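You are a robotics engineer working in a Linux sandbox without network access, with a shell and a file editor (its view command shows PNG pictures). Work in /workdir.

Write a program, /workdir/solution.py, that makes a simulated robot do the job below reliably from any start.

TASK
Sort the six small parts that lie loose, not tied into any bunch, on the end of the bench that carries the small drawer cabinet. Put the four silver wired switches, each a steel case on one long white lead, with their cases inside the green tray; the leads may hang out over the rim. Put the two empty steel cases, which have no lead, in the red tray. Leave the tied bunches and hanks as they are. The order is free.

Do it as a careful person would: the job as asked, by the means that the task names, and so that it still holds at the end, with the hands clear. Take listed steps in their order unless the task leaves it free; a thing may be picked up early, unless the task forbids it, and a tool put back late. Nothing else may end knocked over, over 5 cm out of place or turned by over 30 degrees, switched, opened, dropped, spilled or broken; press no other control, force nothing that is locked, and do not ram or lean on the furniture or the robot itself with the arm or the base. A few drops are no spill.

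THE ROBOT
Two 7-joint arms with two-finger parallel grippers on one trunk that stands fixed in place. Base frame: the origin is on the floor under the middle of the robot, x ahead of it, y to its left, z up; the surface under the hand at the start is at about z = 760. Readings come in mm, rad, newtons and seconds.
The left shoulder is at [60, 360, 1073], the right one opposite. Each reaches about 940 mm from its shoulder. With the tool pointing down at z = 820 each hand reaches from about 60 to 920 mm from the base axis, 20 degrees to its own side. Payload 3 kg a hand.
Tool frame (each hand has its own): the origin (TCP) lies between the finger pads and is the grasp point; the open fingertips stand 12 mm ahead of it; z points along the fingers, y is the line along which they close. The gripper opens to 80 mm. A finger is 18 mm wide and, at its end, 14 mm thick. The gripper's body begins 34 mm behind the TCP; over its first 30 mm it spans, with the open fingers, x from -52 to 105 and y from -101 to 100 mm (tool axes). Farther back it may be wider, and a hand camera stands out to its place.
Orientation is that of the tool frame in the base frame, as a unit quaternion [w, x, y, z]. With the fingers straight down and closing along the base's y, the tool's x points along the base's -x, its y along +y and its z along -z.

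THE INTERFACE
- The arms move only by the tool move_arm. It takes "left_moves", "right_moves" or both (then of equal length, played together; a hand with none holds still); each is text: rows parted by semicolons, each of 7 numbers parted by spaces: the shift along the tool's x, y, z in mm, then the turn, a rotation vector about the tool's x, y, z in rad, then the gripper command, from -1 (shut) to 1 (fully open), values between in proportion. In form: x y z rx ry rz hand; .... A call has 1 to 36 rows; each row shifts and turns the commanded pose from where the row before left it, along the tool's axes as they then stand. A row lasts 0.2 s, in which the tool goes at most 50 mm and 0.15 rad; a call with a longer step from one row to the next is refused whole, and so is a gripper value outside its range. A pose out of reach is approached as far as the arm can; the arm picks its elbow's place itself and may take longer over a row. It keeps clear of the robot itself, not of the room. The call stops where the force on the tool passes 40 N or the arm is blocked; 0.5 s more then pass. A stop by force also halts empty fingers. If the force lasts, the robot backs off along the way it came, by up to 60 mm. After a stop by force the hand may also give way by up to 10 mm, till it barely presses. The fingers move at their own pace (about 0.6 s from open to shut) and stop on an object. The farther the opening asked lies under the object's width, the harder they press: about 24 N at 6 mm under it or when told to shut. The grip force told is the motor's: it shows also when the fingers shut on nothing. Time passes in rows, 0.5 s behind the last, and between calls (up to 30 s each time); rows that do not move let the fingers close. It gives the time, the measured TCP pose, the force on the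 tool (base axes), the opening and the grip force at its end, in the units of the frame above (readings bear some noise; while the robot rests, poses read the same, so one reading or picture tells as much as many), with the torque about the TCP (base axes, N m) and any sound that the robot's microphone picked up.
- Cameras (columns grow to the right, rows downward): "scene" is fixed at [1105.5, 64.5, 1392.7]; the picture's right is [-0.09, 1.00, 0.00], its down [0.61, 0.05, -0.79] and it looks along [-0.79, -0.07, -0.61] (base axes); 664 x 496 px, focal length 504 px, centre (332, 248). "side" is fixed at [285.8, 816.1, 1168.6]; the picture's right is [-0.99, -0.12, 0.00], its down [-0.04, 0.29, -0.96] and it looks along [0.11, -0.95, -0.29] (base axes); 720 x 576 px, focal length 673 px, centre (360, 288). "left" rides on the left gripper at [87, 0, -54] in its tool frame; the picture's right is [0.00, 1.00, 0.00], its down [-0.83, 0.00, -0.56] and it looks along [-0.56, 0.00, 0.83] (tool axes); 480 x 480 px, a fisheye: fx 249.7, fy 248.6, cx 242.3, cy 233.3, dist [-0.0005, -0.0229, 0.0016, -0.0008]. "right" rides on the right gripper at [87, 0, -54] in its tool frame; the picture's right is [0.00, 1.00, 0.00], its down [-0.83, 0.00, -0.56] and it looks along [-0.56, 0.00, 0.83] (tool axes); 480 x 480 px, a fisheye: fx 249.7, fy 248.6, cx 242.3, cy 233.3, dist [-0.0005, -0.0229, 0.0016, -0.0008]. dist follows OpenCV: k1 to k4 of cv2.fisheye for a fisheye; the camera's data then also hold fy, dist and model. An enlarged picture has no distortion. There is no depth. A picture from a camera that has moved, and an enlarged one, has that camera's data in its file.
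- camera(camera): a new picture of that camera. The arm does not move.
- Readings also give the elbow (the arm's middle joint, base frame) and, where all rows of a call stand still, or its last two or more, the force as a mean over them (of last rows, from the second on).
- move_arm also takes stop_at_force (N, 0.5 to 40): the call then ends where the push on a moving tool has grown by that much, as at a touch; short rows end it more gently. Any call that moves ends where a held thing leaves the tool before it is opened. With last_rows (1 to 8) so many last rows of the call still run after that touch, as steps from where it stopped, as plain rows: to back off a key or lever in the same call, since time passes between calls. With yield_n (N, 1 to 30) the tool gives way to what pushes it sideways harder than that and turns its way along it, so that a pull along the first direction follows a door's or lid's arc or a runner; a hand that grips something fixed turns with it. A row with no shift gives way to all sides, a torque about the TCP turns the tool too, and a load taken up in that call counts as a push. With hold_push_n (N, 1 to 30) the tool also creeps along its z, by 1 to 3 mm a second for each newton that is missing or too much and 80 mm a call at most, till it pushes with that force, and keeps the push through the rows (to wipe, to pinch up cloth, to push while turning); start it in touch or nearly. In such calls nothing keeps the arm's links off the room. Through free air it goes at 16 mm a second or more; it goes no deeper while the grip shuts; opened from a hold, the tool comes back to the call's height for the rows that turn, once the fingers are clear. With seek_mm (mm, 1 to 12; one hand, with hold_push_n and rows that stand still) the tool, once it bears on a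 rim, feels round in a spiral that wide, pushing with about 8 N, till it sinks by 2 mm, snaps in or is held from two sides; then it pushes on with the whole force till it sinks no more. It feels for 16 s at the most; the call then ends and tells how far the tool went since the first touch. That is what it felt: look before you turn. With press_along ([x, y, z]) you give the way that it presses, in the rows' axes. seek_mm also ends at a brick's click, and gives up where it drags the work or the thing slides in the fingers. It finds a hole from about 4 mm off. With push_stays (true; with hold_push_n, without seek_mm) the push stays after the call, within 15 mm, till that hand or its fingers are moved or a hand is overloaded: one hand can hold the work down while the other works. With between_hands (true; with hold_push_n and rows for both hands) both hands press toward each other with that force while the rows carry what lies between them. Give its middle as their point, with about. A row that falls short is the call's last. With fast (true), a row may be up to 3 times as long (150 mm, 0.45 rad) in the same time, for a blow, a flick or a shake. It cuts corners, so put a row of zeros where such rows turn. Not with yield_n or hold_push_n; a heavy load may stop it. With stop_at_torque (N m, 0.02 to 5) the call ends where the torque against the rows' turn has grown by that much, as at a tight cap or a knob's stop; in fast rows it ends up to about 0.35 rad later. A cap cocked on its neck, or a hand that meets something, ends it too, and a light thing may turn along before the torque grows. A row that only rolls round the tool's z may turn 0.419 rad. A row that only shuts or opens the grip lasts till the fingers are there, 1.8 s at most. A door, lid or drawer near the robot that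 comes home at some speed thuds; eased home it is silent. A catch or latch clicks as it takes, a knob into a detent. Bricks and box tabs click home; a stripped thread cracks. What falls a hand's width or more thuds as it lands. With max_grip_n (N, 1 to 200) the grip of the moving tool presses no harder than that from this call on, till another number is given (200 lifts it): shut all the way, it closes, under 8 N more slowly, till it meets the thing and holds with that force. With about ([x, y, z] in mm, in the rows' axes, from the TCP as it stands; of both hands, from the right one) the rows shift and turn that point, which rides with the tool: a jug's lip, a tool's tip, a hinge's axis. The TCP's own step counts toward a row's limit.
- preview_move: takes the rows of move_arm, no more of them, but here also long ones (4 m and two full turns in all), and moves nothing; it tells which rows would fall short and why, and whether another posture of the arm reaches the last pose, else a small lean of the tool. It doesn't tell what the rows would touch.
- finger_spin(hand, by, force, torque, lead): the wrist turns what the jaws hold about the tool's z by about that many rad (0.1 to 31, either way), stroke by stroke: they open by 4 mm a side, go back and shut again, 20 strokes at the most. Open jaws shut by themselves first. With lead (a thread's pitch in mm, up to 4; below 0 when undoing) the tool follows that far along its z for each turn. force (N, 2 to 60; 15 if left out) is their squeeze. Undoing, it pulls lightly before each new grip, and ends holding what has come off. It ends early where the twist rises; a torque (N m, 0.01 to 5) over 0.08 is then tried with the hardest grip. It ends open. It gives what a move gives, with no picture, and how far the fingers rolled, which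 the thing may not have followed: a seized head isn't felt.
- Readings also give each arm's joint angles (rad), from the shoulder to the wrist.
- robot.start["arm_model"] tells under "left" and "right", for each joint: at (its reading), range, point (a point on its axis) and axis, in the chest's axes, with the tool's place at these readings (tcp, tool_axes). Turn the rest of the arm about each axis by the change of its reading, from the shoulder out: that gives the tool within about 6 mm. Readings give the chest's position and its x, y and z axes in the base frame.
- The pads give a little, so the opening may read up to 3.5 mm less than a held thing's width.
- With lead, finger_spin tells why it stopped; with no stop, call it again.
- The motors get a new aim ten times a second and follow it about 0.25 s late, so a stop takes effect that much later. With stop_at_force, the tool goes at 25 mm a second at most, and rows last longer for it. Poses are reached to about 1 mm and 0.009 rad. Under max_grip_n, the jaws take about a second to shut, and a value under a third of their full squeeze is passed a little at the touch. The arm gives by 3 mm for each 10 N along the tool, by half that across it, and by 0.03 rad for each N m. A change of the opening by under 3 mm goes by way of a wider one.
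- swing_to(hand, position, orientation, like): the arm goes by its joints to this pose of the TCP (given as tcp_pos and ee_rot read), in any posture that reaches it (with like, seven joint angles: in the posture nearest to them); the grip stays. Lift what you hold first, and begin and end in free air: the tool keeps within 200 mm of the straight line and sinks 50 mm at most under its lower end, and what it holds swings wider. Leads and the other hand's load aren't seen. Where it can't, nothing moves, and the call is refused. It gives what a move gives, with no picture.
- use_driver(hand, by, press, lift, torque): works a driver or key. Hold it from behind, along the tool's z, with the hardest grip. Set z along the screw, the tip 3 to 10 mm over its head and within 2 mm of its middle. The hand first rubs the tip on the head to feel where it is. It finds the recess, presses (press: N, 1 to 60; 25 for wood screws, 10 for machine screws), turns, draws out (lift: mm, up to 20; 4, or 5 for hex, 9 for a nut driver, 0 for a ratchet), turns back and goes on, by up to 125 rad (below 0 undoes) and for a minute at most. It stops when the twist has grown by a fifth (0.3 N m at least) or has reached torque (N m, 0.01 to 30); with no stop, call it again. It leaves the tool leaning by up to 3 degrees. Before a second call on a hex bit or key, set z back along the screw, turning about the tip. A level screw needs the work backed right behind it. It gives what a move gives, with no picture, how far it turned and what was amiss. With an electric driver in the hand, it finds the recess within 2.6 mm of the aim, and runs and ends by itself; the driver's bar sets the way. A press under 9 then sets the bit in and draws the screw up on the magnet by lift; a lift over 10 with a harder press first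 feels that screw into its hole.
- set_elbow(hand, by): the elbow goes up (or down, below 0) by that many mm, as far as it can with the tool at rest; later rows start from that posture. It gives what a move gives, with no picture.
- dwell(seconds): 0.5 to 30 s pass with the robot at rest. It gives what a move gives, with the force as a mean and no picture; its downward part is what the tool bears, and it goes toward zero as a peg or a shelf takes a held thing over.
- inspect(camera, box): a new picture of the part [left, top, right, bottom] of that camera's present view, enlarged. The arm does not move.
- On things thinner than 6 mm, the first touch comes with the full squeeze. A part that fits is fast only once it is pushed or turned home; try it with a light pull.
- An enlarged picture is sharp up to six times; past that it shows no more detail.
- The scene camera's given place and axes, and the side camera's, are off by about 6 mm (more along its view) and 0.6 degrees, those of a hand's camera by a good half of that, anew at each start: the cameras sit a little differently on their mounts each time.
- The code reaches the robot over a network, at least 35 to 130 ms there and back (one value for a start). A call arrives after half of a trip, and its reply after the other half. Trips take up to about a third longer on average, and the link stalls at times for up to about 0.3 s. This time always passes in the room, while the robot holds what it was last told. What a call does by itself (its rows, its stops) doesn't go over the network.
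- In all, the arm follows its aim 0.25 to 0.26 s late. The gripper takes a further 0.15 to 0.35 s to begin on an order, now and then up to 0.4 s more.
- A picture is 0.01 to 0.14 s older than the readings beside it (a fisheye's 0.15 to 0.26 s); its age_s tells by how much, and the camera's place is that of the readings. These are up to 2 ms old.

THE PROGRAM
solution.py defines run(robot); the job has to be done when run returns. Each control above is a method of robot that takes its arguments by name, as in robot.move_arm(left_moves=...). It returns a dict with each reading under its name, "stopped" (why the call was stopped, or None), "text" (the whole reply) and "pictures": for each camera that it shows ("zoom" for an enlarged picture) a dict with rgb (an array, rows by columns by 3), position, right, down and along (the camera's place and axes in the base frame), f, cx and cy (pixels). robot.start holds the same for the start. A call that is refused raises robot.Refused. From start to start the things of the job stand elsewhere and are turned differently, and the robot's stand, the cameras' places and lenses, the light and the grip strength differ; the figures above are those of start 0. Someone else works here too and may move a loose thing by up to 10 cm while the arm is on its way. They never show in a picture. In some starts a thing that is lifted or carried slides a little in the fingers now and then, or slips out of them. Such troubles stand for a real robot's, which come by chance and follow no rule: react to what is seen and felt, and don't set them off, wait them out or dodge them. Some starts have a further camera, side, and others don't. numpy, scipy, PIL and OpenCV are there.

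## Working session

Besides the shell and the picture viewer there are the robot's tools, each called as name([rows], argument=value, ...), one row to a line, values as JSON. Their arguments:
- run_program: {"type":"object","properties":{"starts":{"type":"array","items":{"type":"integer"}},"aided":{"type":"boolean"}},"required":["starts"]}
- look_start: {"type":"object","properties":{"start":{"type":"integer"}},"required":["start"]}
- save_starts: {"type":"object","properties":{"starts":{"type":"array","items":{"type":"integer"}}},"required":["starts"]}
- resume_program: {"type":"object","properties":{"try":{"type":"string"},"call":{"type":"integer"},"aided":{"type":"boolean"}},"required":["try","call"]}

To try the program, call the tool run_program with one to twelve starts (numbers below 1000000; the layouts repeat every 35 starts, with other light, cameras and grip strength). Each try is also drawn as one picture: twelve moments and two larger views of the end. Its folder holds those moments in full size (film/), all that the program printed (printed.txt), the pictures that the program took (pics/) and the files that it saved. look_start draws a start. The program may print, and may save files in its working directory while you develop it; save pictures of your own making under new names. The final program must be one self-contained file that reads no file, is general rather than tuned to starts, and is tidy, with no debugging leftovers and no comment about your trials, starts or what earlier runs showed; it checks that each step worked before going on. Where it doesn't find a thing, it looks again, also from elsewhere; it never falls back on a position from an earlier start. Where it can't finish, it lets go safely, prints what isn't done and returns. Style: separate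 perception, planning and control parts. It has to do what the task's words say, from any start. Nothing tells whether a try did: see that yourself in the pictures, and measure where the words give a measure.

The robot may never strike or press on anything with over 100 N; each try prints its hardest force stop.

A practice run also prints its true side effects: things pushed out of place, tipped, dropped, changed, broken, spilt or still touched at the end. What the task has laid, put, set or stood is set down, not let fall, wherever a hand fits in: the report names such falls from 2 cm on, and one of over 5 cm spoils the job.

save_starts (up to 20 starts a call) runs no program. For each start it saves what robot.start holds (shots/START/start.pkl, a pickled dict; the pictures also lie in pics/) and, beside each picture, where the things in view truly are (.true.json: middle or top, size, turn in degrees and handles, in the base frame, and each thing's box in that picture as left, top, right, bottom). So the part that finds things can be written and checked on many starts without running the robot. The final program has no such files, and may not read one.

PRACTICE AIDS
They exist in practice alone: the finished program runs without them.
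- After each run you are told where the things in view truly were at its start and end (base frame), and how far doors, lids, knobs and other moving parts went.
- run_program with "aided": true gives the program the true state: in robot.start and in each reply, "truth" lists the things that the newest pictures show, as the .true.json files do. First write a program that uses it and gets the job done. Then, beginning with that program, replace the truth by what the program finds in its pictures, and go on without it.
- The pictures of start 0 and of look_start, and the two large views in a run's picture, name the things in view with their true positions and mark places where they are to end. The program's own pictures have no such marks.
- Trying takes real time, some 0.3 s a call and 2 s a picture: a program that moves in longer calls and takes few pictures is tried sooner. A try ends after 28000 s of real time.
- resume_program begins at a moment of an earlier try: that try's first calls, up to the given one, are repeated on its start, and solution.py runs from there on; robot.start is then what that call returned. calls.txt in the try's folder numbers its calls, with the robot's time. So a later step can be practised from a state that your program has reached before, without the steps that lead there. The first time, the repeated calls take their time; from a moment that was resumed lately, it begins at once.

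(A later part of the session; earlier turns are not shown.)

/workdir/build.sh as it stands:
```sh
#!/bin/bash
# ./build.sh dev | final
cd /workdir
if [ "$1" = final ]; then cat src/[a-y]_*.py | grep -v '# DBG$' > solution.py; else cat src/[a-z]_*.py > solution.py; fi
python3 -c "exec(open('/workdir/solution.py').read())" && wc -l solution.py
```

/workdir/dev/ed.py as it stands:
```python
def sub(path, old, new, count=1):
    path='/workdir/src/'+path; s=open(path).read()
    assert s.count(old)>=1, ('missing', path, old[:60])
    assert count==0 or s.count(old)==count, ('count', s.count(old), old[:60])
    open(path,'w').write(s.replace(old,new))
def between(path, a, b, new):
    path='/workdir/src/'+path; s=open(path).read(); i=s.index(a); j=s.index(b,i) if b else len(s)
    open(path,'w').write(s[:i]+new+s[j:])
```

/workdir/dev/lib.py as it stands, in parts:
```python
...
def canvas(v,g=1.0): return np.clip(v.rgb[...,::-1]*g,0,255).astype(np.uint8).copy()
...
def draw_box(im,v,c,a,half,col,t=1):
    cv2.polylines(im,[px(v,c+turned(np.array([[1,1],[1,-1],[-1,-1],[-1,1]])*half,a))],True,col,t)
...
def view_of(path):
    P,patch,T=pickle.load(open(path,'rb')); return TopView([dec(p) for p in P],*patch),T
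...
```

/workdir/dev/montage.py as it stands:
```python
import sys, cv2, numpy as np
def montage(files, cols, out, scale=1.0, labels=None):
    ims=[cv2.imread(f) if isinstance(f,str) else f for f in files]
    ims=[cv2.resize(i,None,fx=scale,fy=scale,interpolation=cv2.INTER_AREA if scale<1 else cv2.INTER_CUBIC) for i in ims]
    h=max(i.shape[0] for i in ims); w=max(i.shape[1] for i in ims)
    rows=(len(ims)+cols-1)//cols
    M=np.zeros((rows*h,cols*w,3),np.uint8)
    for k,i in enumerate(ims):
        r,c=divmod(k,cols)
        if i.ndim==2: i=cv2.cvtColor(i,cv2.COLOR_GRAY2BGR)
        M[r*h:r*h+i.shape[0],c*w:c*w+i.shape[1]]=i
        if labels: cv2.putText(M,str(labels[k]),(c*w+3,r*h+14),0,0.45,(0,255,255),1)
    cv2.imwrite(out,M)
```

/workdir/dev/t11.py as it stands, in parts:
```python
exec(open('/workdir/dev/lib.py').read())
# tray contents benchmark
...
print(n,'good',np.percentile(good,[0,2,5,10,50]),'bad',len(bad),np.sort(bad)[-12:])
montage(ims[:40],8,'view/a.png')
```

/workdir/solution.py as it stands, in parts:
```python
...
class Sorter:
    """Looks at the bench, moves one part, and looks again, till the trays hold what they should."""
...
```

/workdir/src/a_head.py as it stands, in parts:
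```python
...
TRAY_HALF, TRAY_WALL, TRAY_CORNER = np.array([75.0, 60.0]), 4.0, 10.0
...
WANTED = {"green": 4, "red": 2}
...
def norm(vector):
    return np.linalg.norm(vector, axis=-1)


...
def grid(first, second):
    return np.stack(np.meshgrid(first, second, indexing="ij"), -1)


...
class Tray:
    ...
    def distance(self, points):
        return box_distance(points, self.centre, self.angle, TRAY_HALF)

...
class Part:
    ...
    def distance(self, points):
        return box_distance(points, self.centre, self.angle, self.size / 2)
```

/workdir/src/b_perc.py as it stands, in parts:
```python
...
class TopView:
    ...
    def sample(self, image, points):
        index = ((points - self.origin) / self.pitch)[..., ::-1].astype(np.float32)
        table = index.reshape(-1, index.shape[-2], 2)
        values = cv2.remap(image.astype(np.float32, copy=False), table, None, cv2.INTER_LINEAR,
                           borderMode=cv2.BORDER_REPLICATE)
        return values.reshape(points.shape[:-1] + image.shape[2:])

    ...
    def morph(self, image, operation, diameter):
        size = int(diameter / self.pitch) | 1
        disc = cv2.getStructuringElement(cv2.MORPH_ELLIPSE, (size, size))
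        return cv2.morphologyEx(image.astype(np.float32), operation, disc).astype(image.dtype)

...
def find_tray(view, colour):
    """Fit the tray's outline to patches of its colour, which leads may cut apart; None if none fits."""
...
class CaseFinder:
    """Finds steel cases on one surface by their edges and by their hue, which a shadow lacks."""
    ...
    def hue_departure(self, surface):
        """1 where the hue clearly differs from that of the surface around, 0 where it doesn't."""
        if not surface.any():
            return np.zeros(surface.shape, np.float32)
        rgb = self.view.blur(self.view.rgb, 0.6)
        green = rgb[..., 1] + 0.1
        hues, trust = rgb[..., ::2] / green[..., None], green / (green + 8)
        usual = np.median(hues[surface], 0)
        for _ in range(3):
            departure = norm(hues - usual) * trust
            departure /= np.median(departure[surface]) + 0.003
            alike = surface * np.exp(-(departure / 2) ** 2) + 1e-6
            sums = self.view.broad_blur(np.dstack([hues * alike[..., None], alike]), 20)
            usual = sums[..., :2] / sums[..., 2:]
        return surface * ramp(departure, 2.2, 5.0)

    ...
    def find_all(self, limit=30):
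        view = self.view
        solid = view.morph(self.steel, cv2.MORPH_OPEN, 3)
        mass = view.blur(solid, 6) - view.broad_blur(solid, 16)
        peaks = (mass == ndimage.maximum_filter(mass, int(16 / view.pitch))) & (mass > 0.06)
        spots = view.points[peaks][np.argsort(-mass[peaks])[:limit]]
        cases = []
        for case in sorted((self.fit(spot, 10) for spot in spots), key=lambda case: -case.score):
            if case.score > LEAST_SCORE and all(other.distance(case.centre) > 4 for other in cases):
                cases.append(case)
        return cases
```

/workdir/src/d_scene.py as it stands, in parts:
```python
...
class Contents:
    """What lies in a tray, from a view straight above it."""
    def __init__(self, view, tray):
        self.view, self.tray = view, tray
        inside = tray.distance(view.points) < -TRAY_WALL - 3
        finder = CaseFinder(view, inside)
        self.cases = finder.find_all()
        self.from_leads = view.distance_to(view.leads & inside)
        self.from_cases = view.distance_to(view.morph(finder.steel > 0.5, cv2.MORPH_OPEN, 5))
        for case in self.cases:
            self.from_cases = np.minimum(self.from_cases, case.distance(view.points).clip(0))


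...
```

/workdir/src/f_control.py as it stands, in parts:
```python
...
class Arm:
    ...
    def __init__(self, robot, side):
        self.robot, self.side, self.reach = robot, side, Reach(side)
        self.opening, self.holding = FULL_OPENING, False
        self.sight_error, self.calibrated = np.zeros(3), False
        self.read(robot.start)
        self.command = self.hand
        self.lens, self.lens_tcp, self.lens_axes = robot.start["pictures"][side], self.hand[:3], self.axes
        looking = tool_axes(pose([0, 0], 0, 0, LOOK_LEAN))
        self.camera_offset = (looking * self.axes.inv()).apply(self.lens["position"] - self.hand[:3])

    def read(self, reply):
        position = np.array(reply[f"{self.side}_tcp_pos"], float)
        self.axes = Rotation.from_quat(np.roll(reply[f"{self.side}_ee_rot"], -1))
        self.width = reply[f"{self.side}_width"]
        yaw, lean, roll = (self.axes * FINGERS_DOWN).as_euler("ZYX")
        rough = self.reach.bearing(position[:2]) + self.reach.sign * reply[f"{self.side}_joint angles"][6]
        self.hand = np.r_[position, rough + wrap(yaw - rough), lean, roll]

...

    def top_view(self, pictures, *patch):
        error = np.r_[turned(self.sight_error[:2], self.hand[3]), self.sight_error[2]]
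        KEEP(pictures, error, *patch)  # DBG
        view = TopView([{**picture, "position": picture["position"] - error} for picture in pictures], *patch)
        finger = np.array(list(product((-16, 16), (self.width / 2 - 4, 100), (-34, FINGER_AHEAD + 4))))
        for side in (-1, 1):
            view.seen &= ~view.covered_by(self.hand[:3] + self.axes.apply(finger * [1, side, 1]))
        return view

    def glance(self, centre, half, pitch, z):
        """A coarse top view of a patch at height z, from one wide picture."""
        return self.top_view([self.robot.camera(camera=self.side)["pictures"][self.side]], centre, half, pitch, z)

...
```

run_program(starts=[2,4,11,12,14,15], aided=true)

```text
start 2: the program ran to its end; ended at 475 s after 332 calls; force stops 0; side effects: none; picture: runs/013_start2/film.png
truly, at the start (base frame, mm): steel case middle [622.0, -62.0, 764.0], turned -179.0 degrees; red parts tray top [335.0, -11.0, 763.0], turned -5.0 degrees; steel case middle [530.0, 8.0, 764.0], turned 53.0 degrees; wired switch middle [568.0, 211.0, 764.0], turned -168.0 degrees; green parts tray top [335.0, 176.0, 763.0], turned -84.0 degrees; wired switch middle [474.0, 56.0, 764.0], turned 78.0 degrees; wired switch middle [228.0, 141.0, 764.0], turned -25.0 degrees; wired switch middle [544.0, 102.0, 766.0], turned 159.0 degrees; thin green wire hank middle [721.0, -238.0, 772.0], turned -90.0 degrees; long switch bunch middle [607.0, -293.0, 780.0], turned -90.0 degrees; long switch bunch middle [704.0, -358.0, 786.0], turned -90.0 degrees; switch lead middle [491.0, -67.0, 776.0]; long switch bunch middle [599.0, -399.0, 779.0], turned -90.0 degrees; switch lead middle [452.0, -85.0, 767.0]; switch lead middle [574.0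, 26.0, 763.0]; green cord hank middle [649.0, -530.0, 776.0], turned -90.0 degrees
truly, at the end (base frame, mm): steel case middle [340.0, 11.0, 768.0], turned 169.0 degrees; red parts tray top [334.0, -11.0, 763.0], turned -5.0 degrees; steel case middle [331.0, -30.0, 768.0], turned -10.0 degrees; wired switch middle [338.0, 222.0, 769.0], turned -171.0 degrees; green parts tray top [336.0, 176.0, 763.0], turned -83.0 degrees; wired switch middle [367.0, 198.0, 771.0], turned 92.0 degrees; wired switch middle [337.0, 166.0, 768.0], turned -139.0 degrees; wired switch middle [319.0, 165.0, 782.0], turned -87.0 degrees; green cord middle [417.0, -620.0, 810.0]; white sleeve bunch middle [439.0, -646.0, 817.0], turned -76.0 degrees; switch lead middle [365.0, 55.0, 794.0]; switch lead middle [328.0, 42.0, 795.0]; parts tray middle [334.0, -11.0, 780.0], turned -5.0 degrees; switch lead middle [395.0, 128.0, 783.0]; long switch bunch middle [574.0, -482.0, 777.0], turned -90.0 degrees; green cord middle [530.0, -590.0, 777.0]
Looking again: no part lies where one was seen.
Looking again: no part lies where one was seen.
Done: 4 of 4 wired switches were set down in the green tray, and 3 cases show there.
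Done: 2 of 2 empty cases were set down in the red tray, and 2 cases show there.

start 4: the program ran to its end; ended at 480 s after 309 calls; force stops 0; side effects: none; picture: runs/013_start4/film.png
truly, at the start (base frame, mm): steel case middle [668.0, 140.0, 764.0], turned -141.0 degrees; red parts tray top [370.0, -11.0, 763.0], turned 82.0 degrees; steel case middle [618.0, 8.0, 764.0], turned 90.0 degrees; wired switch middle [433.0, 216.0, 764.0], turned -179.0 degrees; green parts tray top [317.0, 180.0, 763.0], turned 117.0 degrees; wired switch middle [506.0, 2.0, 764.0], turned -144.0 degrees; wired switch middle [436.0, 117.0, 764.0], turned -176.0 degrees; wired switch middle [547.0, 194.0, 766.0], turned -94.0 degrees; switch lead middle [526.0, -176.0, 774.0]; switch lead middle [467.0, -70.0, 768.0]; thin green wire hank middle [721.0, -237.0, 772.0], turned -90.0 degrees; long switch bunch middle [607.0, -292.0, 780.0], turned -90.0 degrees; switch lead middle [450.0, 32.0, 765.0]; parts tray middle [317.0, 180.0, 780.0], turned 117.0 degrees; long switch bunch middle [704.0, -358.0, 786.0], turned -90.0 degrees; parts tray middle [370.0, -11.0, 780.0], turned 82.0 degrees
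truly, at the end (base frame, mm): steel case middle [394.0, -20.0, 768.0], turned -98.0 degrees; red parts tray top [370.0, -10.0, 763.0], turned 82.0 degrees; steel case middle [342.0, -12.0, 768.0], turned 83.0 degrees; wired switch middle [293.0, 146.0, 769.0], turned -60.0 degrees; green parts tray top [318.0, 181.0, 763.0], turned 117.0 degrees; wired switch middle [309.0, 209.0, 769.0], turned -134.0 degrees; wired switch middle [326.0, 164.0, 779.0], turned -112.0 degrees; wired switch middle [296.0, 239.0, 777.0], turned -149.0 degrees; green cord middle [417.0, -620.0, 810.0]; white sleeve bunch middle [439.0, -646.0, 817.0], turned -76.0 degrees; switch lead middle [344.0, 41.0, 797.0]; parts tray middle [370.0, -10.0, 780.0], turned 82.0 degrees; switch lead middle [325.0, 63.0, 790.0]; switch lead middle [505.0, 120.0, 785.0]; long switch bunch middle [574.0, -482.0, 777.0], turned -90.0 degrees; green cord middle [530.0, -590.0, 777.0]
truly, parts that move: third second small parts cabinet drawer slides from 0 (shut) to 125 (open) mm: 0 at the start, 0 to 0 on the way, 0 at the end; second second small parts cabinet drawer slides from 0 (shut) to 125 (open) mm: 0 at the start, 0 to 0 on the way, 0 at the end; third left small parts cabinet drawer slides from 0 (shut) to 125 (open) mm: 0 at the start, 0 to 0 on the way, 0 at the end; third third small parts cabinet drawer slides from 0 (shut) to 125 (open) mm: 0 at the start, 0 to 0 on the way, 0 at the end
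Looking again: no part lies where one was seen.
Done: 4 of 4 wired switches were set down in the green tray, and 3 cases show there.
Done: 2 of 2 empty cases were set down in the red tray, and 2 cases show there.

start 11: the program ran to its end; ended at 450 s after 283 calls; force stops 0; side effects: none; picture: runs/013_start11/film.png
truly, at the start (base frame, mm): steel case middle [640.0, -3.0, 764.0], turned -100.0 degrees; red parts tray top [380.0, -104.0, 763.0], turned 82.0 degrees; steel case middle [728.0, -55.0, 764.0], turned 79.0 degrees; wired switch middle [559.0, 89.0, 764.0], turned -138.0 degrees; green parts tray top [323.0, 91.0, 763.0], turned 76.0 degrees; wired switch middle [390.0, 224.0, 764.0], turned 164.0 degrees; wired switch middle [518.0, -78.0, 764.0], turned -158.0 degrees; wired switch middle [509.0, -12.0, 766.0], turned 166.0 degrees; switch lead middle [484.0, -186.0, 780.0]; switch lead middle [536.0, -264.0, 773.0]; switch lead middle [577.0, -83.0, 765.0]; long switch bunch middle [607.0, -343.0, 780.0], turned -90.0 degrees; parts tray middle [380.0, -104.0, 780.0], turned 82.0 degrees; thin green wire hank middle [721.0, -288.0, 772.0], turned -90.0 degrees; long switch bunch middle [704.0, -408.0, 786.0], turned -90.0 degrees; switch lead middle [444.0, 46.0, 763.0]
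truly, at the end (base frame, mm): steel case middle [400.0, -113.0, 768.0], turned -100.0 degrees; red parts tray top [380.0, -104.0, 763.0], turned 82.0 degrees; steel case middle [354.0, -96.0, 768.0], turned 84.0 degrees; wired switch middle [338.0, 70.0, 776.0], turned 58.0 degrees; green parts tray top [324.0, 91.0, 763.0], turned 76.0 degrees; wired switch middle [294.0, 71.0, 768.0], turned -91.0 degrees; wired switch middle [313.0, 94.0, 771.0], turned -45.0 degrees; wired switch middle [335.0, 152.0, 777.0], turned 27.0 degrees; switch lead middle [359.0, -29.0, 793.0]; green cord middle [417.0, -670.0, 810.0]; parts tray middle [380.0, -104.0, 780.0], turned 82.0 degrees; white sleeve bunch middle [439.0, -696.0, 817.0], turned -76.0 degrees; long switch bunch middle [574.0, -532.0, 777.0], turned -90.0 degrees; long switch bunch middle [599.0, -449.0, 779.0], turned -90.0 degrees; green cord middle [530.0, -640.0, 777.0]; long switch bunch middle [590.0, -642.0, 781.0], turned -90.0 degrees
truly, parts that move: third third small parts cabinet drawer slides from 0 (shut) to 125 (open) mm: 0 at the start, 0 to 0 on the way, 0 at the end; second third small parts cabinet drawer slides from 0 (shut) to 125 (open) mm: 0 at the start, 0 to 0 on the way, 0 at the end; third right small parts cabinet drawer slides from 0 (shut) to 125 (open) mm: 0 at the start, 0 to 0 on the way, 0 at the end; second right small parts cabinet drawer slides from 0 (shut) to 125 (open) mm: 0 at the start, 0 to 0 on the way, 0 at the end; bottom right small parts cabinet drawer slides from 0 (shut) to 125 (open) mm: 0 at the start, 0 to 0 on the way, 0 at the end; bottom third small parts cabinet drawer slides from 0 (shut) to 125 (open) mm: 0 at the start, 0 to 0 on the way, 0 at the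 end
Looking again: no part lies where one was seen.
Done: 4 of 4 wired switches were set down in the green tray, and 2 cases show there.
Done: 2 of 2 empty cases were set down in the red tray, and 2 cases show there.

start 12: the program ran to its end; ended at 412 s after 235 calls; force stops 0; side effects: none; picture: runs/013_start12/film.png
truly, at the start (base frame, mm): steel case middle [673.0, 1.0, 764.0], turned -65.0 degrees; red parts tray top [315.0, -17.0, 763.0], turned -176.0 degrees; steel case middle [633.0, 124.0, 764.0], turned 87.0 degrees; wired switch middle [461.0, 168.0, 764.0], turned -66.0 degrees; green parts tray top [334.0, 226.0, 763.0], turned 75.0 degrees; wired switch middle [527.0, 24.0, 764.0], turned -122.0 degrees; wired switch middle [464.0, 58.0, 764.0], turned 155.0 degrees; wired switch middle [611.0, 218.0, 764.0], turned 97.0 degrees; switch lead middle [566.0, -138.0, 773.0]; switch lead middle [444.0, 186.0, 797.0]; switch lead middle [474.0, -121.0, 767.0]; long switch bunch middle [657.0, -293.0, 780.0], turned -90.0 degrees; parts tray middle [334.0, 226.0, 780.0], turned 75.0 degrees; thin green wire hank middle [771.0, -238.0, 772.0], turned -90.0 degrees; switch lead middle [515.0, 79.0, 763.0]; long switch bunch middle [754.0, -358.0, 786.0], turned -90.0 degrees
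truly, at the end (base frame, mm): steel case middle [308.0, -46.0, 768.0], turned 4.0 degrees; red parts tray top [315.0, -17.0, 763.0], turned -176.0 degrees; steel case middle [326.0, 10.0, 768.0], turned 3.0 degrees; wired switch middle [324.0, 199.0, 768.0], turned 20.0 degrees; green parts tray top [334.0, 227.0, 763.0], turned 75.0 degrees; wired switch middle [323.0, 230.0, 770.0], turned -28.0 degrees; wired switch middle [344.0, 255.0, 774.0], turned 160.0 degrees; wired switch middle [301.0, 213.0, 772.0], turned -101.0 degrees; green cord middle [467.0, -620.0, 810.0]; white sleeve bunch middle [489.0, -646.0, 817.0], turned -76.0 degrees; switch lead middle [404.0, 94.0, 786.0]; parts tray middle [315.0, -17.0, 780.0], turned -176.0 degrees; long switch bunch middle [624.0, -482.0, 777.0], turned -90.0 degrees; green cord middle [580.0, -590.0, 777.0]; switch lead middle [476.0, 187.0, 785.0]; long switch bunch middle [640.0, -592.0, 781.0], turned -90.0 degrees
Done: 4 of 4 wired switches were set down in the green tray, and 4 cases show there.
Done: 2 of 2 empty cases were set down in the red tray, and 2 cases show there.

start 14: the program ran to its end; ended at 487 s after 244 calls; force stops 0; side effects: none; picture: runs/013_start14/film.png
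truly, at the start (base frame, mm): steel case middle [769.0, 30.0, 764.0], turned 102.0 degrees; red parts tray top [281.0, -18.0, 763.0], turned -161.0 degrees; steel case middle [423.0, -54.0, 764.0], turned 102.0 degrees; wired switch middle [411.0, 265.0, 764.0], turned 128.0 degrees; green parts tray top [284.0, 227.0, 763.0], turned -122.0 degrees; wired switch middle [473.0, -8.0, 764.0], turned -106.0 degrees; wired switch middle [454.0, 148.0, 764.0], turned -101.0 degrees; wired switch middle [562.0, 214.0, 764.0], turned 92.0 degrees; switch lead middle [544.0, -156.0, 771.0]; switch lead middle [464.0, 7.0, 764.0]; long switch bunch middle [607.0, -293.0, 780.0], turned -90.0 degrees; switch lead middle [391.0, 197.0, 797.0]; parts tray middle [281.0, -18.0, 780.0], turned -161.0 degrees; thin green wire hank middle [721.0, -238.0, 772.0], turned -90.0 degrees; long switch bunch middle [599.0, -399.0, 779.0], turned -90.0 degrees; long switch bunch middle [704.0, -358.0, 786.0], turned -90.0 degrees
truly, at the end (base frame, mm): steel case middle [280.0, 5.0, 768.0], turned 16.0 degrees; red parts tray top [281.0, -18.0, 763.0], turned -161.0 degrees; steel case middle [281.0, -39.0, 768.0], turned 23.0 degrees; wired switch middle [261.0, 261.0, 769.0], turned -125.0 degrees; green parts tray top [285.0, 229.0, 763.0], turned -122.0 degrees; wired switch middle [293.0, 245.0, 779.0], turned -64.0 degrees; wired switch middle [271.0, 209.0, 771.0], turned 9.0 degrees; wired switch middle [287.0, 173.0, 772.0], turned 179.0 degrees; green cord middle [417.0, -620.0, 810.0]; white sleeve bunch middle [439.0, -646.0, 817.0], turned -76.0 degrees; parts tray middle [281.0, -18.0, 780.0], turned -161.0 degrees; long switch bunch middle [574.0, -482.0, 777.0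], turned -90.0 degrees; green cord middle [530.0, -590.0, 777.0]; long switch bunch middle [590.0, -592.0, 781.0], turned -90.0 degrees; switch lead middle [433.0, 168.0, 789.0]; long switch bunch middle [599.0, -399.0, 779.0], turned -90.0 degrees
truly, parts that move: third second small parts cabinet drawer slides from 0 (shut) to 125 (open) mm: 0 at the start, 0 to 0 on the way, 0 at the end; second second small parts cabinet drawer slides from 0 (shut) to 125 (open) mm: 0 at the start, 0 to 0 on the way, 0 at the end; third third small parts cabinet drawer slides from 0 (shut) to 125 (open) mm: 0 at the start, 0 to 0 on the way, 0 at the end; second third small parts cabinet drawer slides from 0 (shut) to 125 (open) mm: 0 at the start, 0 to 0 on the way, 0 at the end; bottom second small parts cabinet drawer slides from 0 (shut) to 125 (open) mm: 0 at the start, 0 to 0 on the way, 0 at the end; top second small parts cabinet drawer slides from 0 (shut) to 125 (open) mm: 0 at the start, 0 to 0 on the way, 0 at the end; bottom third small parts cabinet drawer slides from 0 (shut) to 125 (open) mm: 0 at the start, 0 to 0 on the way, 0 at the end; top third small parts cabinet drawer slides from 0 (shut) to 125 (open) mm: 0 at the start, 0 to 0 on the way, 0 at the end
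Done: 4 of 4 wired switches were set down in the green tray, and 4 cases show there.
Done: 2 of 2 empty cases were set down in the red tray, and 2 cases show there.

start 15: the program ran to its end; ended at 497 s after 292 calls; force stops 0; side effects: none; picture: runs/013_start15/film.png
truly, at the start (base frame, mm): steel case middle [715.0, -92.0, 764.0], turned 144.0 degrees; red parts tray top [266.0, -72.0, 763.0], turned 162.0 degrees; steel case middle [649.0, 14.0, 764.0], turned 60.0 degrees; wired switch middle [442.0, 7.0, 764.0], turned 53.0 degrees; green parts tray top [303.0, 163.0, 763.0], turned -126.0 degrees; wired switch middle [505.0, 210.0, 764.0], turned -10.0 degrees; wired switch middle [500.0, -80.0, 764.0], turned -133.0 degrees; wired switch middle [407.0, -30.0, 765.0], turned 120.0 degrees; switch lead middle [550.0, -251.0, 774.0]; switch lead middle [450.0, -144.0, 768.0]; long switch bunch middle [607.0, -343.0, 780.0], turned -90.0 degrees; thin green wire hank middle [721.0, -288.0, 772.0], turned -90.0 degrees; long switch bunch middle [704.0, -408.0, 786.0], turned -90.0 degrees; long switch bunch middle [599.0, -449.0, 779.0], turned -90.0 degrees; switch lead middle [264.0, -126.0, 788.0]; switch lead middle [643.0, 231.0, 761.0]
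truly, at the end (base frame, mm): steel case middle [263.0, -42.0, 768.0], turned 160.0 degrees; red parts tray top [266.0, -72.0, 763.0], turned 162.0 degrees; steel case middle [250.0, -84.0, 768.0], turned -20.0 degrees; wired switch middle [312.0, 185.0, 779.0], turned 169.0 degrees; green parts tray top [303.0, 164.0, 763.0], turned -126.0 degrees; wired switch middle [272.0, 141.0, 770.0], turned -1.0 degrees; wired switch middle [310.0, 171.0, 779.0], turned -10.0 degrees; wired switch middle [311.0, 144.0, 769.0], turned -121.0 degrees; green cord middle [417.0, -670.0, 810.0]; parts tray middle [266.0, -72.0, 780.0], turned 162.0 degrees; white sleeve bunch middle [439.0, -696.0, 817.0], turned -76.0 degrees; long switch bunch middle [574.0, -532.0, 777.0], turned -90.0 degrees; long switch bunch middle [599.0, -449.0, 779.0], turned -90.0 degrees; green cord middle [530.0, -640.0, 777.0]; long switch bunch middle [590.0, -642.0, 781.0], turned -90.0 degrees; switch lead middle [465.0, 69.0, 775.0]
truly, parts that move: third right small parts cabinet drawer slides from 0 (shut) to 125 (open) mm: 0 at the start, 0 to 0 on the way, 0 at the end; second right small parts cabinet drawer slides from 0 (shut) to 125 (open) mm: 0 at the start, 0 to 0 on the way, 0 at the end; bottom right small parts cabinet drawer slides from 0 (shut) to 125 (open) mm: 0 at the start, 0 to 0 on the way, 0 at the end; top right small parts cabinet drawer slides from 0 (shut) to 125 (open) mm: 0 at the start, 0 to 0 on the way, 0 at the end; third third small parts cabinet drawer slides from 0 (shut) to 125 (open) mm: 0 at the start, 0 to 0 on the way, 0 at the end; second third small parts cabinet drawer slides from 0 (shut) to 125 (open) mm: 0 at the start, 0 to 0 on the way, 0 at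 the end; bottom third small parts cabinet drawer slides from 0 (shut) to 125 (open) mm: 0 at the start, 0 to 0 on the way, 0 at the end; third second small parts cabinet drawer slides from 0 (shut) to 125 (open) mm: 0 at the start, 0 to 0 on the way, 0 at the end
Done: 4 of 4 wired switches were set down in the green tray, and 3 cases show there.
Done: 2 of 2 empty cases were set down in the red tray, and 3 cases show there.
```

```bash
cd /workdir; cp -r src /tmp/src_013; cat > dev/t14.py <<'E'
exec(open('/workdir/dev/lib.py').read())
ims=[]
for run in sorted(glob.glob('runs/'+sys.argv[1])):
    for f in sorted(glob.glob(run+'/v*.pkl'))[-2:]:
        v,T=view_of(f)
        for col in WANTED:
            tr=find_tray(v,col)
            if tr is None: continue
            K=Contents(v,tr)
            if len(K.cases)==WANTED[col]: continue
            im=canvas(v,1.5); st=CaseFinder(v,tr.distance(v.points)<-7).steel
            for p in K.cases: draw_box(im,v,p.centre,p.angle,p.size/2,(0,255,255))
            pts=tr.centre+grid(*[np.linspace(-85,85,300)]*2)
            ims+=[v.sample(im,pts).astype(np.uint8),np.repeat(v.sample(st*255,pts)[...,None],3,2).astype(np.uint8)]
montage(ims,6,'view/a.png')
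E
python3 dev/t14.py '013*' | grep -v error; grep -h -B2 SETBACK runs/013*/dbg.txt | grep examine; grep -h 'resync\|stop' runs/013*/dbg.txt | cut -c1-150 | head -5; sed -n 204,210p runs/011_start10/calls.txt; grep -B1 -A1 'left the tool' runs/011_start10/dbg.txt | cut -c1-200
```

```text
  393   examine [343.2 -11.6] [24. 19.] score 0.31 grain 0.15 clarity 0.15
  276   examine [339.5  45.7] [14. 19.] score 0.29 grain 0.00 clarity 0.72
  456   examine [323.8  49.3] [24.  9.] score 0.30 grain 0.00 clarity 0.74
  272   examine [334.8  75.3] [24.  9.] score 0.31 grain 1.26 clarity 0.52
  424    resync [ 530.62    9.9  1256.54    0.      0.25    0.  ] [ 530.9    16.5  1245.2    -0.01    0.27    0.  ]
  429    resync [440.06 -10.16 966.5    0.     0.25   0.  ] [433.8   -5.1  960.6   -0.01   0.26   0.  ]
204 410.6 s move_arm
205 412.8 s move_arm
206 412.9 s camera
207 417.1 s move_arm
208 418.0 s move_arm
209 422.4 s move_arm
210 425.8 s move_arm
  413 034 glance  | [304,176]g(-2,-2,-0d) 
  417    stop right [314.8  127.8  872.     1.81  -0.  ] 0.0 stopped in row 17 (right hand): the held thing left the tool; the commanded pose is now the measured one []
  417 SETBACK the part slipped out of the fingers
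```

View /workdir/view/a.png

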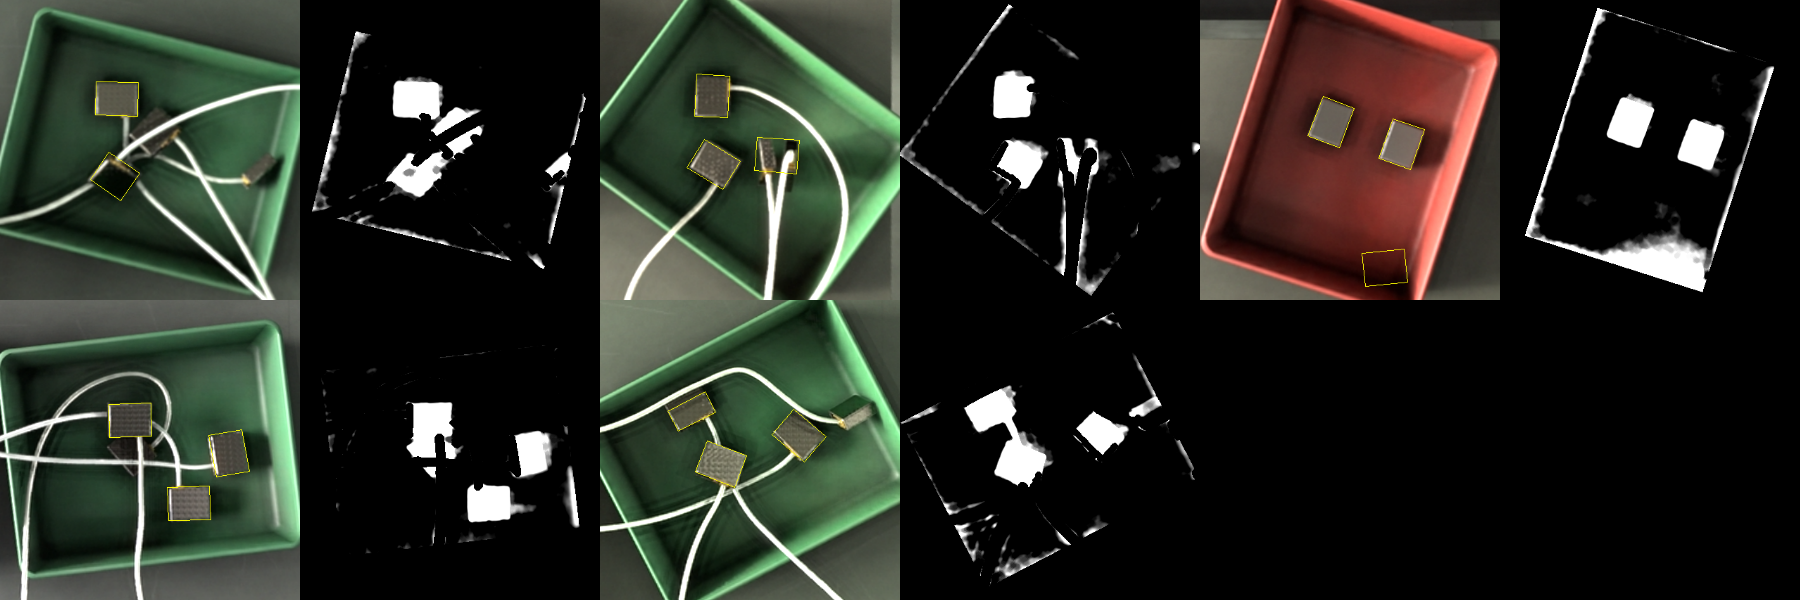

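```bash
cd /workdir; cat > /tmp/e.py <<'E'
exec(open('/workdir/dev/ed.py').read())
sub('b_perc.py','solid = view.morph(self.steel, cv2.MORPH_OPEN, 3)','solid = view.morph(view.morph(self.steel, cv2.MORPH_OPEN, 2.5), cv2.MORPH_CLOSE, 8)')
sub('b_perc.py','int(16 / view.pitch))) & (mass > 0.06)','int(12 / view.pitch))) & (mass > 0.05)')
sub('f_control.py','''        self.read(robot.start)
''','''        reply = robot.camera(camera=side)
        self.read(reply)
''')
sub('f_control.py','robot.start["pictures"]','reply["pictures"]')
E
python3 /tmp/e.py; grep -A1 '03[15] SURVEY' runs/011_start10/dbg.txt | grep truth; grep '036 tray' runs/011_start10/dbg.txt; python3 dev/t11.py '013*' | tail -16 | cut -c1-150
```

```text
  369     truth s[304,24,768 t0] s[302,-33,768 t0] w[300,194,776 t22] w[519,213,764 t1] w[305,159,768 t0] w[267,184,768 t0]
  426     truth s[304,24,768 t0] s[302,-33,768 t0] w[300,194,776 t22] w[314,127,772 t30] w[305,159,768 t0] w[266,184,768 t0]
  438 036 tray r0.54[305,158]w(-0,-1,-2d) r0.51[266,183]w(-0,-1,-2d) r0.46[299,194]w(-1,-0,-7d) | [306,178]g(-0,-0,0d) 
013_start11/v037 green 4 miss 1 false [] [1.24, 0.74, 0.66]
013_start15/v002 red 0 miss 0 false [0.46] [0.46]
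013_start15/v013 red 1 miss 0 false [0.55] [1.37, 0.55]
013_start15/v018 red 2 miss 0 false [0.52] [1.42, 1.37, 0.52]
013_start15/v038 green 4 miss 1 false [] [1.23, 0.89, 0.54]
013_start2/v045 green 4 miss 1 false [] [1.28, 0.92, 0.73]
013_start4/v027 green 2 miss 1 false [] [1.28]
013_start4/v036 green 3 miss 1 false [] [1.21, 1.15]
013_start4/v041 green 4 miss 1 false [] [1.0, 0.96, 0.84]
48 good [0.54 0.58 0.66 0.75 1.16] bad 3 [0.46 0.52 0.55]
```

```bash
cd /workdir; cat > /tmp/e.py <<'E'
exec(open('/workdir/dev/ed.py').read())
sub('b_perc.py','''        green = rgb[..., 1] + 0.1
        hues, trust = rgb[..., ::2] / green[..., None], green / (green + 8)
        usual = np.median(hues[surface], 0)
''','''        strong = rgb[..., np.argmax(np.median(rgb[surface], 0) * [0.7, 1, 0.7])] + 0.1
        hues, trust = rgb / strong[..., None], strong / (strong + 8)
        usual = np.median(hues[surface], 0)
        slack = 0.003 + 0.04 * max(norm(usual - 1) - 0.3, 0)
''')
sub('b_perc.py','np.median(departure[surface]) + 0.003','np.median(departure[surface]) + slack')
sub('d_scene.py','< -TRAY_WALL - 3\n','< -TRAY_WALL / 2\n')
E
python3 /tmp/e.py; (python3 dev/t11.py '01[23]*' | tail -12 | cut -c1-150 > /tmp/o1 &  python3 dev/t11.py '0[01][19]*' | tail -12 | cut -c1-150; wait; cat /tmp/o1)
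```

```text
Traceback (most recent call last):
  File "/workdir/dev/t11.py", line 17, in <module>
    v=TopView([dec(p) for p in P],*patch); tr=find_tray(v,col); K=Contents(v,tr)
                                                                  ~~~~~~~~^^^^^^
  File "/workdir/src/d_scene.py", line 83, in __init__
    finder = CaseFinder(view, inside)
  File "/workdir/src/b_perc.py", line 168, in __init__
    self.steel = view.morph(self.hue_departure(surface & visible), cv2.MORPH_CLOSE, 2.5) * visible
                            ~~~~~~~~~~~~~~~~~~^^^^^^^^^^^^^^^^^^^
  File "/workdir/src/b_perc.py", line 181, in hue_departure
    departure = norm(hues - usual) * trust
                     ~~~~~^~~~~~~
ValueError: operands could not be broadcast together with shapes (625,625,3) (625,625,2) 
Traceback (most recent call last):
  File "/workdir/dev/t11.py", line 17, in <module>
    v=TopView([dec(p) for p in P],*patch); tr=find_tray(v,col); K=Contents(v,tr)
                                                                  ~~~~~~~~^^^^^^
  File "/workdir/src/d_scene.py", line 83, in __init__
    finder = CaseFinder(view, inside)
  File "/workdir/src/b_perc.py", line 168, in __init__
    self.steel = view.morph(self.hue_departure(surface & visible), cv2.MORPH_CLOSE, 2.5) * visible
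                            ~~~~~~~~~~~~~~~~~~^^^^^^^^^^^^^^^^^^^
  File "/workdir/src/b_perc.py", line 181, in hue_departure
    departure = norm(hues - usual) * trust
                     ~~~~~^~~~~~~
ValueError: operands could not be broadcast together with shapes (625,625,3) (625,625,2) 
```

```bash
cd /workdir; sed -i 's/usual = sums\[..., :2\] \/ sums\[..., 2:\]/usual = sums[..., :3] \/ sums[..., 3:]/' src/b_perc.py; (python3 dev/t11.py '01[23]*' 2>&1| tail -12 | cut -c1-150 > /tmp/o1 &  python3 dev/t11.py '0[01][19]*' 2>&1| tail -12 | cut -c1-150; wait; cat /tmp/o1)
```

```text
009_start1/v019 green 2 miss 1 false [] [0.73]
009_start1/v024 green 3 miss 0 false [] [1.28, 0.91, 0.48]
009_start1/v029 green 4 miss 1 false [] [1.31, 0.96, 0.53]
011_start5/v024 green 3 miss 1 false [] [1.31, 1.28]
011_start5/v034 green 4 miss 1 false [] [1.33, 1.11, 0.91]
011_start6/v049 green 4 miss 1 false [] [1.22, 0.81, 0.5]
011_start9/v025 green 2 miss 1 false [] [0.79]
011_start9/v030 green 3 miss 0 false [] [1.16, 0.79, 0.48]
90 good [0.48 0.51 0.58 0.65 1.16] bad 0 []
012_start4/v033 green 3 miss 1 false [0.57, 0.55] [0.6, 0.57, 0.55, 0.46]
012_start8/v030 green 3 miss 1 false [] [1.29, 1.12]
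013_start11/v037 green 4 miss 1 false [] [1.24, 0.66, 0.65]
013_start15/v038 green 4 miss 1 false [] [1.21, 0.87, 0.52]
013_start2/v045 green 4 miss 1 false [] [1.26, 0.92, 0.71]
013_start4/v027 green 2 miss 1 false [] [1.26]
013_start4/v036 green 3 miss 1 false [] [1.19, 1.07]
013_start4/v041 green 4 miss 1 false [] [0.99, 0.95, 0.83]
66 good [0.46 0.53 0.57 0.64 1.03] bad 2 [0.55 0.57]
```

```bash
cd /workdir; sed -i 's/view.morph(finder.steel > 0.5, cv2.MORPH_OPEN, 5)/view.morph(finder.steel > 0.4, cv2.MORPH_OPEN, 4)/' src/d_scene.py; ./build.sh dev; cat >> solution.py <<'E'
_init = Sorter.__init__
def _new(self, robot):
    _init(self, robot)
    self.stocks['green'].spots = np.array([[300,194],[305,159],[267,184.]]); self.stocks['red'].spots = np.array([[304,24],[302,-33.]])
Sorter.__init__ = _new
E
```

```text
1267 solution.py
```

resume_program(try="011_start10", call=207, aided=true)

```text
start 10: the program crashed; ended at 417 s after 1 calls; force stops 0; side effects: switch was dropped, not set down; wired switch was let fall 11 cm into its place; picture: runs/014_start10/film.png
truly, at the start (base frame, mm): steel case middle [629.0, 36.0, 764.0], turned 1.0 degrees; red parts tray top [317.0, -5.0, 763.0], turned 2.0 degrees; steel case middle [589.0, 21.0, 764.0], turned -122.0 degrees; wired switch middle [483.0, 72.0, 764.0], turned -84.0 degrees; green parts tray top [306.0, 177.0, 763.0], turned 106.0 degrees; wired switch middle [519.0, 213.0, 764.0], turned 4.0 degrees; wired switch middle [475.0, -88.0, 764.0], turned -30.0 degrees; wired switch middle [568.0, 91.0, 765.0], turned 24.0 degrees; switch lead middle [550.0, -108.0, 763.0]; thin green wire hank middle [721.0, -288.0, 772.0], turned -90.0 degrees; switch lead middle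 [492.0, 232.0, 746.0]; switch lead middle [576.0, 196.0, 761.0]; long switch bunch middle [607.0, -343.0, 780.0], turned -90.0 degrees; switch lead middle [529.0, -46.0, 763.0]; parts tray middle [306.0, 177.0, 780.0], turned 106.0 degrees; long switch bunch middle [704.0, -408.0, 786.0], turned -90.0 degrees
truly, at the end (base frame, mm): steel case middle [304.0, 24.0, 768.0], turned -86.0 degrees; red parts tray top [317.0, -5.0, 763.0], turned 2.0 degrees; steel case middle [302.0, -33.0, 768.0], turned -175.0 degrees; wired switch middle [300.0, 194.0, 776.0], turned -16.0 degrees; green parts tray top [306.0, 178.0, 763.0], turned 106.0 degrees; wired switch middle [314.0, 127.0, 772.0], turned 17.0 degrees; wired switch middle [305.0, 159.0, 768.0], turned 11.0 degrees; wired switch middle [266.0, 184.0, 768.0], turned -74.0 degrees; switch lead middle [382.0, 126.0, 788.0]; parts tray middle [306.0, 178.0, 780.0], turned 106.0 degrees; switch lead middle [378.0, 200.0, 778.0]; switch lead middle [419.0, 179.0, 779.0]; parts tray middle [317.0, -5.0, 780.0], turned 2.0 degrees; switch lead middle [418.0, 234.0, 763.0]
truly, parts that move: third second small parts cabinet drawer slides from 0 (shut) to 125 (open) mm: 0 at the start, 0 to 0 on the way, 0 at the end
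Traceback (most recent call last):
  File "solution.py", line 1211, in run
    sorter = Sorter(robot)
  File "solution.py", line 1270, in _new
    _init(self, robot)
    ~~~~~^^^^^^^^^^^^^
  File "solution.py", line 1002, in __init__
    self.arms = [Arm(robot, "left"), Arm(robot, "right")]
                 ~~~^^^^^^^^^^^^^^^
  File "solution.py", line 850, in __init__
    self.read(reply)
    ~~~~~~~~~^^^^^^^
  File "solution.py", line 857, in read
    position = np.array(reply[f"{self.side}_tcp_pos"], float)
                        ~~~~~^^^^^^^^^^^^^^^^^^^^^^^^
KeyError: 'left_tcp_pos'
```

```bash
cd /workdir; tail -5 solution.py > /tmp/hook10.py; cat > /tmp/e.py <<'E'
exec(open('/workdir/dev/ed.py').read())
sub('f_control.py','''        reply = robot.camera(camera=side)
        self.read(reply)
''','''        self.read(robot.dwell(seconds=0.5))
''')
sub('f_control.py','''        self.lens, self.lens_tcp, self.lens_axes = reply["pictures"][side], self.hand[:3], self.axes
''','''        self.lens, self.lens_tcp, self.lens_axes = self.picture(), self.hand[:3], self.axes
''')
sub('f_control.py','''[self.robot.camera(camera=self.side)["pictures"][self.side]]''','[self.picture()]')
sub('f_control.py','''    def top_view''','''    def picture(self):
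        return self.robot.camera(camera=self.side)["pictures"][self.side]

    def top_view''')
E
python3 /tmp/e.py; ./build.sh dev; cat /tmp/hook10.py >> solution.py
```

```text
1269 solution.py
```

resume_program(try="011_start10", call=207, aided=true)

```text
start 10: the program ran to its end; ended at 547 s after 79 calls; force stops 0; side effects: none; picture: runs/015_start10/film.png
truly, at the start (base frame, mm): steel case middle [629.0, 36.0, 764.0], turned 1.0 degrees; red parts tray top [317.0, -5.0, 763.0], turned 2.0 degrees; steel case middle [589.0, 21.0, 764.0], turned -122.0 degrees; wired switch middle [483.0, 72.0, 764.0], turned -84.0 degrees; green parts tray top [306.0, 177.0, 763.0], turned 106.0 degrees; wired switch middle [519.0, 213.0, 764.0], turned 4.0 degrees; wired switch middle [475.0, -88.0, 764.0], turned -30.0 degrees; wired switch middle [568.0, 91.0, 765.0], turned 24.0 degrees; switch lead middle [550.0, -108.0, 763.0]; thin green wire hank middle [721.0, -288.0, 772.0], turned -90.0 degrees; switch lead middle [492.0, 232.0, 746.0]; switch lead middle [576.0, 196.0, 761.0]; long switch bunch middle [607.0, -343.0, 780.0], turned -90.0 degrees; switch lead middle [529.0, -46.0, 763.0]; parts tray middle [306.0, 177.0, 780.0], turned 106.0 degrees; long switch bunch middle [704.0, -408.0, 786.0], turned -90.0 degrees
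truly, at the end (base frame, mm): steel case middle [304.0, 24.0, 768.0], turned -86.0 degrees; red parts tray top [317.0, -5.0, 763.0], turned 2.0 degrees; steel case middle [302.0, -33.0, 768.0], turned -175.0 degrees; wired switch middle [300.0, 193.0, 776.0], turned -16.0 degrees; green parts tray top [306.0, 178.0, 763.0], turned 106.0 degrees; wired switch middle [344.0, 194.0, 772.0], turned 121.0 degrees; wired switch middle [304.0, 159.0, 769.0], turned 14.0 degrees; wired switch middle [258.0, 177.0, 777.0], turned 83.0 degrees; green cord middle [417.0, -670.0, 810.0]; parts tray middle [317.0, -5.0, 780.0], turned 2.0 degrees; white sleeve bunch middle [439.0, -696.0, 817.0], turned -76.0 degrees; long switch bunch middle [574.0, -532.0, 777.0], turned -90.0 degrees; switch lead middle [420.0, 180.0, 781.0]; long switch bunch middle [599.0, -449.0, 779.0], turned -90.0 degrees; green cord middle [530.0, -640.0, 777.0]; long switch bunch middle [590.0, -642.0, 781.0], turned -90.0 degrees
Done: 4 of 4 wired switches were set down in the green tray, and 4 cases show there.
Done: 2 of 2 empty cases were set down in the red tray, and 2 cases show there.
```

```bash
cd /workdir; ./build.sh dev; df -h /workdir | tail -1; du -sh runs
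```

```text
1269 solution.py
/dev/vda        252G  4.1G   78G   6% /
2.2G	runs
```

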